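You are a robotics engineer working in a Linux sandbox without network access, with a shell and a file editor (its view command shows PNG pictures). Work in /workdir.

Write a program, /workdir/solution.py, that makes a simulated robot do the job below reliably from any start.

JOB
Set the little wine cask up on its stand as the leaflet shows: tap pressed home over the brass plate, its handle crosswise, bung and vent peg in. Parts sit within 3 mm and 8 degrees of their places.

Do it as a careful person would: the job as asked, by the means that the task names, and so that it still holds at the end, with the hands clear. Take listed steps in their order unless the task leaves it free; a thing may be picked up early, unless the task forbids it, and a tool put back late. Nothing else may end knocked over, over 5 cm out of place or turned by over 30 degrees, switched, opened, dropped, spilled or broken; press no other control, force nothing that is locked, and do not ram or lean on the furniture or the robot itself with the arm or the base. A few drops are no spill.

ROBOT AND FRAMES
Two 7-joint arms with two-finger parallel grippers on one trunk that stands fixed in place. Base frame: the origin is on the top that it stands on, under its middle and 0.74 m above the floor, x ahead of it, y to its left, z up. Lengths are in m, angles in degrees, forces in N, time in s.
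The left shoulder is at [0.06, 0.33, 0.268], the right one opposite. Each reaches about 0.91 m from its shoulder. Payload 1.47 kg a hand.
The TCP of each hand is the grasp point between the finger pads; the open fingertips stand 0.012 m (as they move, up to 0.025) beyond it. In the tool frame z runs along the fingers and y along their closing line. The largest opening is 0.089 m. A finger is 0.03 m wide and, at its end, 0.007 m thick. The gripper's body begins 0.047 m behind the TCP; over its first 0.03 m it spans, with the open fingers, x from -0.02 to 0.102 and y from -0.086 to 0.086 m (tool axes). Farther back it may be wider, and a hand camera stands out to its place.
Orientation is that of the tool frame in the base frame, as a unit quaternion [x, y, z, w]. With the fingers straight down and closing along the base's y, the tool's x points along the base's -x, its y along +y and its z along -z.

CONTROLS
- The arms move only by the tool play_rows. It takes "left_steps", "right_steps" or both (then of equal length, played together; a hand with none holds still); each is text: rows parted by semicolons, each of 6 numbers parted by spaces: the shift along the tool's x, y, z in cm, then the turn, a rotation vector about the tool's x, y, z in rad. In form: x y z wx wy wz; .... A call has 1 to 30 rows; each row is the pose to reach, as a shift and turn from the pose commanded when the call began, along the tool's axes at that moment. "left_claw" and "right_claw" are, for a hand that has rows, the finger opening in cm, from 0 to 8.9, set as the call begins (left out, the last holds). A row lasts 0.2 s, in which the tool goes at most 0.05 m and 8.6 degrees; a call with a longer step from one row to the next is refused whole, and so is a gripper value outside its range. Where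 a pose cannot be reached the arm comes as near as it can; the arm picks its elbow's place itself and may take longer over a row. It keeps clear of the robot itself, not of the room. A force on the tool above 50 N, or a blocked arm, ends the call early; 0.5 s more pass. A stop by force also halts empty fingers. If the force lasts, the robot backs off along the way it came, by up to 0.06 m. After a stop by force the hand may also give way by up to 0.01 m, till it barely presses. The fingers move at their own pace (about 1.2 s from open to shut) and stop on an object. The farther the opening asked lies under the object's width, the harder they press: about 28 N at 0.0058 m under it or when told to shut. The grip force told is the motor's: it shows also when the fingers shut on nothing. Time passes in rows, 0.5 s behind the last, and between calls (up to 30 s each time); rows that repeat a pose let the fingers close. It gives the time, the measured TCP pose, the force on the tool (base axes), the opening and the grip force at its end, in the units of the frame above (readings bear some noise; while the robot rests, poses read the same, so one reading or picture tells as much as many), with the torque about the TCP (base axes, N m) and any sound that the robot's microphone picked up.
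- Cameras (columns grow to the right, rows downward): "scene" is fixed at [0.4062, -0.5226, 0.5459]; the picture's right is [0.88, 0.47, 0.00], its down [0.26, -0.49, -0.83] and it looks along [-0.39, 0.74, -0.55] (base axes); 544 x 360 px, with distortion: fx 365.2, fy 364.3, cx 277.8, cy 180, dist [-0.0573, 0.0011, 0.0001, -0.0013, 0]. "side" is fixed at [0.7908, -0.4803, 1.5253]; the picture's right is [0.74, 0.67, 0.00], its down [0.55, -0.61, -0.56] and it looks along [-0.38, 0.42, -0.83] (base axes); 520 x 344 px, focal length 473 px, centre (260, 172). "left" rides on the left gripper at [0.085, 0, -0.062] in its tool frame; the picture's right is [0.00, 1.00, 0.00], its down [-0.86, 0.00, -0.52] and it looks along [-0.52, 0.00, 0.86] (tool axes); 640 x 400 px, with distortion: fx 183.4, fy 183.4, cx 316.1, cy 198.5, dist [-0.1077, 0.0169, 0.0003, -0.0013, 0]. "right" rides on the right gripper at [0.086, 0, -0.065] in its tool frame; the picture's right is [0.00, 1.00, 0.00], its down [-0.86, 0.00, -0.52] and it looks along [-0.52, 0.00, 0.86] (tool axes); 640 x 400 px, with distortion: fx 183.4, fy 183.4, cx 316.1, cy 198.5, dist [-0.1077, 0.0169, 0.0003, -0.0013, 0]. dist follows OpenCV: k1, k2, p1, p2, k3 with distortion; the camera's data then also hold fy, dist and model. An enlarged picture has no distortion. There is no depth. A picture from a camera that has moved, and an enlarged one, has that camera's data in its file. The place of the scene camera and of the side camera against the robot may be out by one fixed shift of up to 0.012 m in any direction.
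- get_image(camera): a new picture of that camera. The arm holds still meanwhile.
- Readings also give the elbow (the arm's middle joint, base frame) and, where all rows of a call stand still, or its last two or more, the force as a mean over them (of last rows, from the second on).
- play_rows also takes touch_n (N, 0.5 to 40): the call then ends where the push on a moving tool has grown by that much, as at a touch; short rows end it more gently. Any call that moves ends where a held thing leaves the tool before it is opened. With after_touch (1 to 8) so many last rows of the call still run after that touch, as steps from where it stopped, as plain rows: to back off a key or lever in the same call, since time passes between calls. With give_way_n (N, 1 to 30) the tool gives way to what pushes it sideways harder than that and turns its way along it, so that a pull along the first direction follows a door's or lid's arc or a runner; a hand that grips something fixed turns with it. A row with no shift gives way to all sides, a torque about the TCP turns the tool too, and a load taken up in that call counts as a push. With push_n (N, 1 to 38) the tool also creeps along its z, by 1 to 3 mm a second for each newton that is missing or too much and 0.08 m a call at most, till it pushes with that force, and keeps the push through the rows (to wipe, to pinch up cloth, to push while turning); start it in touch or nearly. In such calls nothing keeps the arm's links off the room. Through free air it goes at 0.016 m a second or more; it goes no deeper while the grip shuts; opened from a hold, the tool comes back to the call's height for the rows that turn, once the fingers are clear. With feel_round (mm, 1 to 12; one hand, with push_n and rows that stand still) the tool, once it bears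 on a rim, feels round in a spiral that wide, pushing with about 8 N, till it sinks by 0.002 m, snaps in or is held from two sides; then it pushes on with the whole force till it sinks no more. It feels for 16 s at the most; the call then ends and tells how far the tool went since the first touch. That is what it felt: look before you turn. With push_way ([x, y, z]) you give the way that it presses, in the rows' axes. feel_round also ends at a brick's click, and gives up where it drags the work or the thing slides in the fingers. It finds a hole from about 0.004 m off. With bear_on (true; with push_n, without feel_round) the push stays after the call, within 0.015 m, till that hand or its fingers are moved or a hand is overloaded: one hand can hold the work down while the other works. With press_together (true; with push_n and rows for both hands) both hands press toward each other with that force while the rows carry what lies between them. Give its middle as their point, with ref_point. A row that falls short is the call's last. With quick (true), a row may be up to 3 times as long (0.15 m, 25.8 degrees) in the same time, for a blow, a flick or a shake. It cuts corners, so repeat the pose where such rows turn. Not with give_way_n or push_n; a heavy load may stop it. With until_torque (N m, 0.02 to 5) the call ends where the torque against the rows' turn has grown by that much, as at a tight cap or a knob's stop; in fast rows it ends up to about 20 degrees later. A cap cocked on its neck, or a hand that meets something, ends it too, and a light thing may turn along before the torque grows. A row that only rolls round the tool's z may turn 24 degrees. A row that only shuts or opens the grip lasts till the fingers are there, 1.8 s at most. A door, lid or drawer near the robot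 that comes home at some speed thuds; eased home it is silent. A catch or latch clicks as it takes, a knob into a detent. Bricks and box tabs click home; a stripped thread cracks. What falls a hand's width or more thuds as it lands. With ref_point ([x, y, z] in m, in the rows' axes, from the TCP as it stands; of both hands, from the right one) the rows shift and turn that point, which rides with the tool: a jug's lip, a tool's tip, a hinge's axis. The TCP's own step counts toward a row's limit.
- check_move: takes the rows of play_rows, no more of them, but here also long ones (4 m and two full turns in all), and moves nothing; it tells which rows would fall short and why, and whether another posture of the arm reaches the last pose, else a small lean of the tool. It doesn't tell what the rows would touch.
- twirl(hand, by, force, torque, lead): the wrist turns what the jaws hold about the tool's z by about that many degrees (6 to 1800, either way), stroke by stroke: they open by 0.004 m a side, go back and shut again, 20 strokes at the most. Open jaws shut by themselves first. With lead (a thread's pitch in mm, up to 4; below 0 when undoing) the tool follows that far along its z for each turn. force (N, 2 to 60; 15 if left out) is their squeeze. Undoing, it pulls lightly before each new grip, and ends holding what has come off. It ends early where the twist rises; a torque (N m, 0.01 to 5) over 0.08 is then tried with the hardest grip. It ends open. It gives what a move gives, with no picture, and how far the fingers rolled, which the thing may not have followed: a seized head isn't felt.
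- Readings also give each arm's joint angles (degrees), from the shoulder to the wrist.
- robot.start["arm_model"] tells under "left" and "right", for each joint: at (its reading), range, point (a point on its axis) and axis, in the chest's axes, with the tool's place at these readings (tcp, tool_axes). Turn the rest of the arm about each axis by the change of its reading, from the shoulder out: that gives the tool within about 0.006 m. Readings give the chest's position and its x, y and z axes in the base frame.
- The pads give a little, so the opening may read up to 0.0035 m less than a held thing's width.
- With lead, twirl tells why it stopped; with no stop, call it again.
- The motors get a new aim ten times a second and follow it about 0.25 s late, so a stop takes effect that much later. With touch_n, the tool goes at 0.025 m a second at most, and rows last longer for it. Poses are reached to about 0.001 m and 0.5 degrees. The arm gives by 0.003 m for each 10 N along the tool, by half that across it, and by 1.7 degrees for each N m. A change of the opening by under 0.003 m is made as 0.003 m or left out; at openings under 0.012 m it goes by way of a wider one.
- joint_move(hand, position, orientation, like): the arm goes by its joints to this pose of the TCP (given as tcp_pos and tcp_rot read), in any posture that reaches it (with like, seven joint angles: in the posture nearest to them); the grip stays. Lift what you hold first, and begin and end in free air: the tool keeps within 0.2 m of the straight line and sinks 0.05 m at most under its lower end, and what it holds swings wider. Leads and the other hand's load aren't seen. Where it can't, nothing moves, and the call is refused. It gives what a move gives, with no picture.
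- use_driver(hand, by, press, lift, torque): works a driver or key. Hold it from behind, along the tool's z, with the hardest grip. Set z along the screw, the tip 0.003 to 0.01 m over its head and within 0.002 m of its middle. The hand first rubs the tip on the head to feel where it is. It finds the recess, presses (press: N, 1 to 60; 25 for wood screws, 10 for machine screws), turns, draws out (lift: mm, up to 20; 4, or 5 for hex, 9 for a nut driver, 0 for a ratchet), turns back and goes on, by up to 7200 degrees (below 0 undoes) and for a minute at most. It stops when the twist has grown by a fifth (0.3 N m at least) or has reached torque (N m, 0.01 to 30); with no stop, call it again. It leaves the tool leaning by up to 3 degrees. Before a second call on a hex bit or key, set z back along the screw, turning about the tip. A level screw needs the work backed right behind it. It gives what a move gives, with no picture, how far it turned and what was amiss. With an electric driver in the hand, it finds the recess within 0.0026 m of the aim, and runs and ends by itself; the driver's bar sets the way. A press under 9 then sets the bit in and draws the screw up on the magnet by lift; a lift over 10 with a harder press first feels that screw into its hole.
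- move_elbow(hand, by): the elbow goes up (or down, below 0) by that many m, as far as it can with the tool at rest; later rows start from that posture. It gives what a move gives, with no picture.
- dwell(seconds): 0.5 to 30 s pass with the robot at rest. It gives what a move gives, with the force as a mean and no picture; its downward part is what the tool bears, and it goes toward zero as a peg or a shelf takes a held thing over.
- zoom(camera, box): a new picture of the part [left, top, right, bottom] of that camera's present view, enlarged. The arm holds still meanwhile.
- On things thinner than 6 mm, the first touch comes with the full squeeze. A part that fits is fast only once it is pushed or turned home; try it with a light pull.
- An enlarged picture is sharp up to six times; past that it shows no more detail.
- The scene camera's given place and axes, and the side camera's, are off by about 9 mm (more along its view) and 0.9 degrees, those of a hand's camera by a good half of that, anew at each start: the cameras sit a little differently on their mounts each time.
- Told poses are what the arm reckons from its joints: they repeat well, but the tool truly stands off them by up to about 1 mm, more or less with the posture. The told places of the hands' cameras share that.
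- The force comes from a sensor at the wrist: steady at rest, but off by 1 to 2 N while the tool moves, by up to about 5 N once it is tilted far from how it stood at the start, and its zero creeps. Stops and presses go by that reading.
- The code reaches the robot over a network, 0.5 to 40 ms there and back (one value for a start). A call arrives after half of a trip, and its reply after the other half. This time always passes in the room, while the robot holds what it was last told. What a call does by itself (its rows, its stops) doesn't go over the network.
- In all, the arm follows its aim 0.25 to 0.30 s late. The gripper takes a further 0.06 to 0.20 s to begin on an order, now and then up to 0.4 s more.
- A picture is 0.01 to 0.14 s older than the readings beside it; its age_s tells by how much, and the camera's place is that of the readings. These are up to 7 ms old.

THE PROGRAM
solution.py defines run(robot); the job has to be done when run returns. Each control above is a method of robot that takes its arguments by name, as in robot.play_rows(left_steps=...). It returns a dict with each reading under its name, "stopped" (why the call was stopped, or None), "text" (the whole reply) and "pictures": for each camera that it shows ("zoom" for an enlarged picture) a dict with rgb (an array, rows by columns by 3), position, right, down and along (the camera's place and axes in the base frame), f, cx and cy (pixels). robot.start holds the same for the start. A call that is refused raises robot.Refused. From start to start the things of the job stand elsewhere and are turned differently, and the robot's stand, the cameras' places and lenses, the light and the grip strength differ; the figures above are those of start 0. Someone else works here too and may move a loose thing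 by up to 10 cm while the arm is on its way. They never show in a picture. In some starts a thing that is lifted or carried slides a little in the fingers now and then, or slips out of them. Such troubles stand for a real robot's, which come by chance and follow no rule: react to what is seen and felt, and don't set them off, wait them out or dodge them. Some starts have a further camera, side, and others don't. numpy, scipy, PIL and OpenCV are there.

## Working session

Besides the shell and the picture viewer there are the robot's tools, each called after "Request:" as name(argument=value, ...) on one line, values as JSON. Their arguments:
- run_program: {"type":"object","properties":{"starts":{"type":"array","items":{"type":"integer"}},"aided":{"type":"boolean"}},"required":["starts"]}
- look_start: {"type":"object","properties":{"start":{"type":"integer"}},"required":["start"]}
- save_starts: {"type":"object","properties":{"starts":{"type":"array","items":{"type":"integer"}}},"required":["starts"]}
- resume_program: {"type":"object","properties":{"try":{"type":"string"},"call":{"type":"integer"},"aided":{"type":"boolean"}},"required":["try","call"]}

Start 0 reads:
time: 0.0
left_tcp_pos: [0.0684, 0.7304, 0.2702]
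left_tcp_rot: [0.0, 1.0, 0.0, 0.0]
left_ft_force: [0.0, 0.0, 0.0]
left_wrist_torque: [0.0, 0.0, 0.0]
left_opening: 0.0887
left_grip_force: 0.1
left_joint angles: [-87.3, -14.7, -1.3, 125.2, -0.4, 69.4, 91.5]
left_elbow: [0.058, 0.307, 0.5651]
right_tcp_pos: [0.4613, 0.0312, 0.2752]
right_tcp_rot: [0.0, 1.0, 0.001, -0.001]
right_ft_force: [0.0, 0.0, 0.0]
right_wrist_torque: [0.0, 0.0, 0.0]
right_opening: 0.0887
right_grip_force: 0.0
right_joint angles: [31.9, 12.4, 11.3, 94.0, -2.4, 73.8, -136.3]
right_elbow: [0.151, -0.261, 0.5429]
chest position: [0.0, 0.0, 0.2678]
chest axes: [[1.0, 0.0, 0.0], [0.0, 1.0, 0.0], [0.0, 0.0, 1.0]]
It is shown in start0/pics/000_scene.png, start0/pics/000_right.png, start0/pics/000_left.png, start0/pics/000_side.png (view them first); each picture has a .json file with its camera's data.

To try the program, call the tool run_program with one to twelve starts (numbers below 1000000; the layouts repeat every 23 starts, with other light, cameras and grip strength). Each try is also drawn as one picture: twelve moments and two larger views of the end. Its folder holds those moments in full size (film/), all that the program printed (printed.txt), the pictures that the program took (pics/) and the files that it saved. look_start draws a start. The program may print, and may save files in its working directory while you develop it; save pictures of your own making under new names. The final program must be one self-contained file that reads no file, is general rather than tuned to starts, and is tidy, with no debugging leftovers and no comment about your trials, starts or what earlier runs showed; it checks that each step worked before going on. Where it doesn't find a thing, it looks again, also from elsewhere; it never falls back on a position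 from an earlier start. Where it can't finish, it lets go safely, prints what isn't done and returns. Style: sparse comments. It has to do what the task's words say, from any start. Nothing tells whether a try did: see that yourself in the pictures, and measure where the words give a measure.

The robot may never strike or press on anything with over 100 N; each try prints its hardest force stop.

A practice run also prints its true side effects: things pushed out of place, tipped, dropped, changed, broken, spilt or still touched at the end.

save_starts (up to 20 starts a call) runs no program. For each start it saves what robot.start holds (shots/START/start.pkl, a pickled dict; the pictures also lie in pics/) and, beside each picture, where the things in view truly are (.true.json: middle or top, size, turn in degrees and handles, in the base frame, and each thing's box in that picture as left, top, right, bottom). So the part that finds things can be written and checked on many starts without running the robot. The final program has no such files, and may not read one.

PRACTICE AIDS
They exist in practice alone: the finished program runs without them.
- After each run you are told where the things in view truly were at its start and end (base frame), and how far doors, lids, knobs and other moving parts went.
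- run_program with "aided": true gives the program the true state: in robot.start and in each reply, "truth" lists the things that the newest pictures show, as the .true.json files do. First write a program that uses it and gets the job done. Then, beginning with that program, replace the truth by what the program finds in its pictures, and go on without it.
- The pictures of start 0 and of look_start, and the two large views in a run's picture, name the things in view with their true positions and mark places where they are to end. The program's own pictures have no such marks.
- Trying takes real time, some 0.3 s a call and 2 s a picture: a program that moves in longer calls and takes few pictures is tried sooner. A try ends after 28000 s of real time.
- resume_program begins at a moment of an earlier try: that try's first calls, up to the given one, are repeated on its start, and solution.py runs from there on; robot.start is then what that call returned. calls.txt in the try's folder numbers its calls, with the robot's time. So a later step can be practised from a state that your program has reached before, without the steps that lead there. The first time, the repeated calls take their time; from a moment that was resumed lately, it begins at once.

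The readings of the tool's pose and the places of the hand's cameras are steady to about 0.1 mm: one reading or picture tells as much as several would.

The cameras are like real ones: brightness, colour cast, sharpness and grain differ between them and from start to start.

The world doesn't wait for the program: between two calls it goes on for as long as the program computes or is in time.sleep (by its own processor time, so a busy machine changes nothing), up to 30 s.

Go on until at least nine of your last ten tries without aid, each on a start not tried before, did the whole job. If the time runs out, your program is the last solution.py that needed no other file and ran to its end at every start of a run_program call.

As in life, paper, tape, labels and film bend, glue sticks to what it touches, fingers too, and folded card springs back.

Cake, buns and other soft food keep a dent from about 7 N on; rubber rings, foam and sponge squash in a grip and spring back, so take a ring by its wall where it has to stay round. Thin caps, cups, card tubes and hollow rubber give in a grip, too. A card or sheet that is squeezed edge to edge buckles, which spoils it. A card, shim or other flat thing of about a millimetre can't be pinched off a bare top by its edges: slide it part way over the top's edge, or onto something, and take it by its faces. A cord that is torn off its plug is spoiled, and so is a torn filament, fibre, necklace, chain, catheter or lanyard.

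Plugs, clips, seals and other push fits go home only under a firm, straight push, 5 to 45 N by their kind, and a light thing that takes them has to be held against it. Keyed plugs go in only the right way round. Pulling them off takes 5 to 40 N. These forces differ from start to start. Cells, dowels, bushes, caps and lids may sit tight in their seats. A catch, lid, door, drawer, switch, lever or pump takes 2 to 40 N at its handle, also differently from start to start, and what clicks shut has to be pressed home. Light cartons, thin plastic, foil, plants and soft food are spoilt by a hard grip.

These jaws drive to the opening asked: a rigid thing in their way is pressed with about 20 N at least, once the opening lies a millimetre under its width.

```bash
cd /workdir; ls -laR . | head -60; for f in start0/pics/*.json; do echo $f; cat $f; echo; done; nproc; free -g; python3 -V
```

```text
.:
total 16
drwxr-xr-x  4 agent agent 4096 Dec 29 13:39 .
drwxr-xr-x 22 root  root  4096 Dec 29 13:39 ..
drwxr-xr-x  2 agent agent 4096 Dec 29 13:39 pics
drwxr-xr-x  3 agent agent 4096 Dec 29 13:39 start0

./pics:
total 8
drwxr-xr-x 2 agent agent 4096 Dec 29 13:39 .
drwxr-xr-x 4 agent agent 4096 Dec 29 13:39 ..

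./start0:
total 12
drwxr-xr-x 3 agent agent 4096 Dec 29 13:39 .
drwxr-xr-x 4 agent agent 4096 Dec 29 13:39 ..
drwxr-xr-x 2 agent agent 4096 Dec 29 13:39 pics

./start0/pics:
total 1340
drwxr-xr-x 2 agent agent   4096 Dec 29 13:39 .
drwxr-xr-x 3 agent agent   4096 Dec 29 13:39 ..
-rw-r--r-- 1 agent agent    273 Jan  1  1970 000_left.json
-rw-r--r-- 1 agent agent 337923 Jan  1  1970 000_left.png
-rw-r--r-- 1 agent agent    273 Jan  1  1970 000_right.json
-rw-r--r-- 1 agent agent 374847 Jan  1  1970 000_right.png
-rw-r--r-- 1 agent agent    276 Jan  1  1970 000_scene.json
-rw-r--r-- 1 agent agent 316252 Jan  1  1970 000_scene.png
-rw-r--r-- 1 agent agent    197 Jan  1  1970 000_side.json
-rw-r--r-- 1 agent agent 311280 Jan  1  1970 000_side.png
start0/pics/000_left.json
{"position": [-0.0157, 0.7304, 0.3317], "right": [-0.0005, 1.0, 0.0003], "down": [0.8566, 0.0003, 0.516], "along": [0.516, 0.0005, -0.8566], "f": 183.4, "cx": 316.1, "cy": 198.5, "fy": 183.4, "dist": [-0.1077, 0.0169, 0.0003, -0.0013, 0], "model": "radial", "age_s": 0.041}
start0/pics/000_right.json
{"position": [0.3751, 0.0306, 0.3398], "right": [0.0007, 1.0, 0.0023], "down": [0.8574, -0.0018, 0.5146], "along": [0.5146, 0.0017, -0.8574], "f": 183.4, "cx": 316.1, "cy": 198.5, "fy": 183.4, "dist": [-0.1077, 0.0169, 0.0003, -0.0013, 0], "model": "radial", "age_s": 0.03}
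start0/pics/000_scene.json
{"position": [0.4062, -0.5226, 0.5459], "right": [0.8815, 0.4723, 0.0], "down": [0.2603, -0.4859, -0.8344], "along": [-0.394, 0.7355, -0.5512], "f": 365.2, "cx": 277.8, "cy": 180.0, "fy": 364.3, "dist": [-0.0573, 0.0011, 0.0001, -0.0013, 0], "model": "radial", "age_s": 0.026}
start0/pics/000_side.json
{"position": [0.7908, -0.4803, 1.5253], "right": [0.744, 0.6682, 0.0], "down": [0.5522, -0.6148, -0.5631], "along": [-0.3763, 0.4189, -0.8264], "f": 472.6, "cx": 260.0, "cy": 172.0, "age_s": 0.036}
2
               total        used        free      shared  buff/cache   available
Mem:               3           0           3           0           0           3
Swap:              0           0           0
Python 3.13.15
```

View /workdir/start0/pics/000_scene.png

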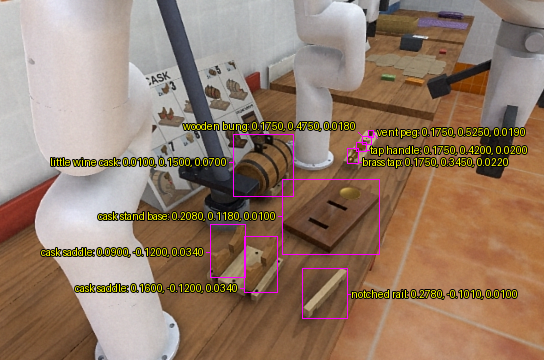

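View /workdir/start0/pics/000_right.png

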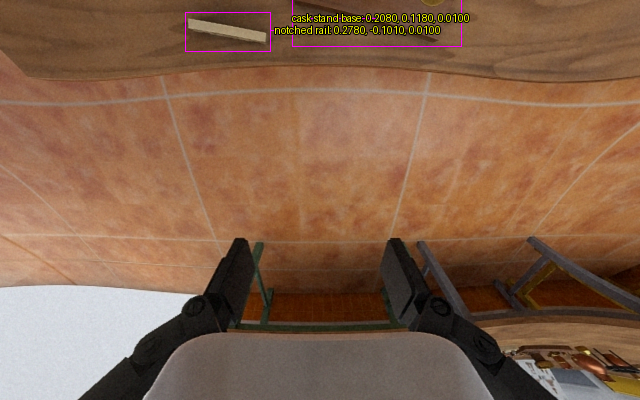

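View /workdir/start0/pics/000_left.png

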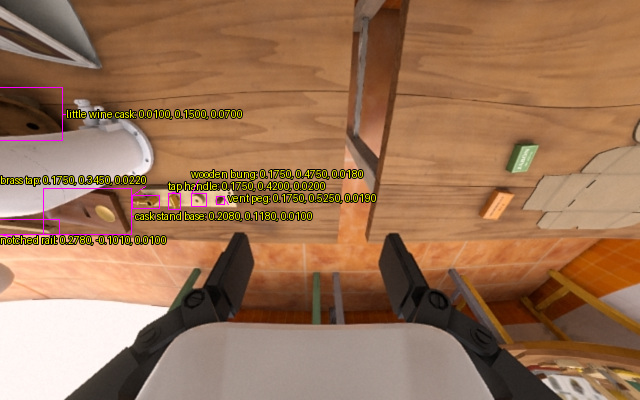

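View /workdir/start0/pics/000_side.png

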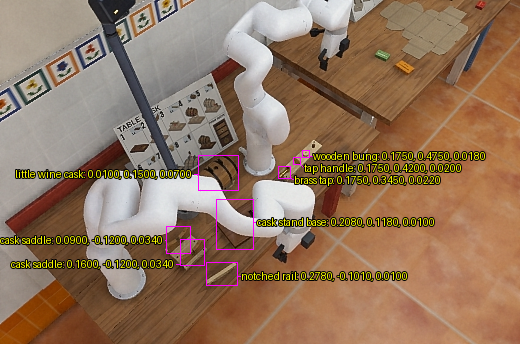

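Request:
save_starts(starts=[0,1,2,3,4,5,6,7,8,9,10,11,12,13,14,15,16,17,18,19])

```text
shots/0: start.pkl, pics/000_scene.true.json, pics/000_right.true.json, pics/000_left.true.json, pics/000_side.true.json
shots/1: start.pkl, pics/000_scene.true.json, pics/000_right.true.json, pics/000_left.true.json, pics/000_side.true.json
shots/2: start.pkl, pics/000_scene.true.json, pics/000_right.true.json, pics/000_left.true.json, pics/000_side.true.json
shots/3: start.pkl, pics/000_scene.true.json, pics/000_right.true.json, pics/000_left.true.json, pics/000_side.true.json
shots/4: start.pkl, pics/000_scene.true.json, pics/000_right.true.json, pics/000_left.true.json, pics/000_side.true.json
shots/5: start.pkl, pics/000_scene.true.json, pics/000_right.true.json, pics/000_left.true.json, pics/000_side.true.json
shots/6: start.pkl, pics/000_scene.true.json, pics/000_right.true.json, pics/000_left.true.json, pics/000_side.true.json
shots/7: start.pkl, pics/000_scene.true.json, pics/000_right.true.json, pics/000_left.true.json, pics/000_side.true.json
shots/8: start.pkl, pics/000_scene.true.json, pics/000_right.true.json, pics/000_left.true.json, pics/000_side.true.json
shots/9: start.pkl, pics/000_scene.true.json, pics/000_right.true.json, pics/000_left.true.json, pics/000_side.true.json
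shots/10: start.pkl, pics/000_scene.true.json, pics/000_right.true.json, pics/000_left.true.json, pics/000_side.true.json
shots/11: start.pkl, pics/000_scene.true.json, pics/000_right.true.json, pics/000_left.true.json, pics/000_side.true.json
shots/12: start.pkl, pics/000_scene.true.json, pics/000_right.true.json, pics/000_left.true.json, pics/000_side.true.json
shots/13: start.pkl, pics/000_scene.true.json, pics/000_right.true.json, pics/000_left.true.json, pics/000_side.true.json
shots/14: start.pkl, pics/000_scene.true.json, pics/000_right.true.json, pics/000_left.true.json, pics/000_side.true.json
shots/15: start.pkl, pics/000_scene.true.json, pics/000_right.true.json, pics/000_left.true.json, pics/000_side.true.json
shots/16: start.pkl, pics/000_scene.true.json, pics/000_right.true.json, pics/000_left.true.json, pics/000_side.true.json
shots/17: start.pkl, pics/000_scene.true.json, pics/000_right.true.json, pics/000_left.true.json, pics/000_side.true.json
shots/18: start.pkl, pics/000_scene.true.json, pics/000_right.true.json, pics/000_left.true.json, pics/000_side.true.json
shots/19: start.pkl, pics/000_scene.true.json, pics/000_right.true.json, pics/000_left.true.json, pics/000_side.true.json
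```

```bash
cd /workdir; ls -R shots | head -40; cat shots/0/pics/*scene*.true.json
```

```text
shots:
0
1
10
11
12
13
14
15
16
17
18
19
2
3
4
5
6
7
8
9

shots/0:
pics
start.pkl

shots/0/pics:
000_left.json
000_left.png
000_left.true.json
000_right.json
000_right.png
000_right.true.json
000_scene.json
000_scene.png
000_scene.true.json
000_side.json
000_side.png
000_side.true.json

{"time_s": 0.0, "things": [{"name": "cask stand base", "centre": [0.208, 0.118, 0.01], "size": [0.22, 0.12, 0.02], "yaw": 80.0, "tilt": 0, "foot_top_z": [0.0, 0.02], "box": [282, 179, 379, 254]}, {"name": "cask saddle", "centre": [0.16, -0.12, 0.034], "size": [0.092, 0.012, 0.068], "yaw": 90.0, "tilt": 0, "foot_top_z": [0.0, 0.068], "box": [244, 236, 277, 292]}, {"name": "cask saddle", "centre": [0.09, -0.12, 0.034], "size": [0.092, 0.012, 0.068], "yaw": 90.0, "tilt": 0, "foot_top_z": [0.0, 0.068], "box": [210, 224, 245, 277]}, {"name": "notched rail", "centre": [0.278, -0.101, 0.01], "size": [0.116, 0.012, 0.02], "yaw": 78.0, "tilt": 0, "foot_top_z": [0.0, 0.02], "box": [302, 268, 347, 318]}, {"name": "little wine cask", "centre": [0.01, 0.15, 0.07], "size": [0.103, 0.127, 0.14], "yaw": 180.0, "tilt": 90, "foot_top_z": [0.006, 0.133], "box": [233, 134, 293, 196]}, {"name": "tap handle", "centre": [0.175, 0.42, 0.02], "size": [0.03, 0.014, 0.036], "yaw": -180.0, "tilt": 0, "foot_top_z": [0.002, 0.038], "box": [356, 142, 366, 151]}, {"name": "wooden bung", "centre": [0.175, 0.475, 0.018], "size": [0.025, 0.025, 0.025], "yaw": 90.0, "tilt": 0, "foot_top_z": [0.005, 0.03], "box": [362, 136, 371, 144]}, {"name": "vent peg", "centre": [0.175, 0.525, 0.019], "size": [0.013, 0.013, 0.032], "yaw": 90.0, "tilt": 0, "foot_top_z": [0.003, 0.035], "box": [368, 130, 373, 137]}, {"name": "brass tap", "centre":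 [0.175, 0.345, 0.022], "size": [0.018, 0.042, 0.058], "yaw": -180.0, "tilt": 92, "foot_top_z": [0.0, 0.044], "box": [347, 148, 358, 163]}]}
```

Request:
save_starts(starts=[20,21,22,23,24,25,26,27,28,29,30,31,32,33,34,35,36,37,38,39])

```text
shots/20: start.pkl, pics/000_scene.true.json, pics/000_right.true.json, pics/000_left.true.json, pics/000_side.true.json
shots/21: start.pkl, pics/000_scene.true.json, pics/000_right.true.json, pics/000_left.true.json, pics/000_side.true.json
shots/22: start.pkl, pics/000_scene.true.json, pics/000_right.true.json, pics/000_left.true.json, pics/000_side.true.json
shots/23: start.pkl, pics/000_scene.true.json, pics/000_right.true.json, pics/000_left.true.json, pics/000_side.true.json
shots/24: start.pkl, pics/000_scene.true.json, pics/000_right.true.json, pics/000_left.true.json, pics/000_side.true.json
shots/25: start.pkl, pics/000_scene.true.json, pics/000_right.true.json, pics/000_left.true.json, pics/000_side.true.json
shots/26: start.pkl, pics/000_scene.true.json, pics/000_right.true.json, pics/000_left.true.json, pics/000_side.true.json
shots/27: start.pkl, pics/000_scene.true.json, pics/000_right.true.json, pics/000_left.true.json, pics/000_side.true.json
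shots/28: start.pkl, pics/000_scene.true.json, pics/000_right.true.json, pics/000_left.true.json, pics/000_side.true.json
shots/29: start.pkl, pics/000_scene.true.json, pics/000_right.true.json, pics/000_left.true.json, pics/000_side.true.json
shots/30: start.pkl, pics/000_scene.true.json, pics/000_right.true.json, pics/000_left.true.json, pics/000_side.true.json
shots/31: start.pkl, pics/000_scene.true.json, pics/000_right.true.json, pics/000_left.true.json, pics/000_side.true.json
shots/32: start.pkl, pics/000_scene.true.json, pics/000_right.true.json, pics/000_left.true.json, pics/000_side.true.json
shots/33: start.pkl, pics/000_scene.true.json, pics/000_right.true.json, pics/000_left.true.json, pics/000_side.true.json
shots/34: start.pkl, pics/000_scene.true.json, pics/000_right.true.json, pics/000_left.true.json, pics/000_side.true.json
shots/35: start.pkl, pics/000_scene.true.json, pics/000_right.true.json, pics/000_left.true.json, pics/000_side.true.json
shots/36: start.pkl, pics/000_scene.true.json, pics/000_right.true.json, pics/000_left.true.json, pics/000_side.true.json
shots/37: start.pkl, pics/000_scene.true.json, pics/000_right.true.json, pics/000_left.true.json, pics/000_side.true.json
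shots/38: start.pkl, pics/000_scene.true.json, pics/000_right.true.json, pics/000_left.true.json, pics/000_side.true.json
shots/39: start.pkl, pics/000_scene.true.json, pics/000_right.true.json, pics/000_left.true.json, pics/000_side.true.json
```

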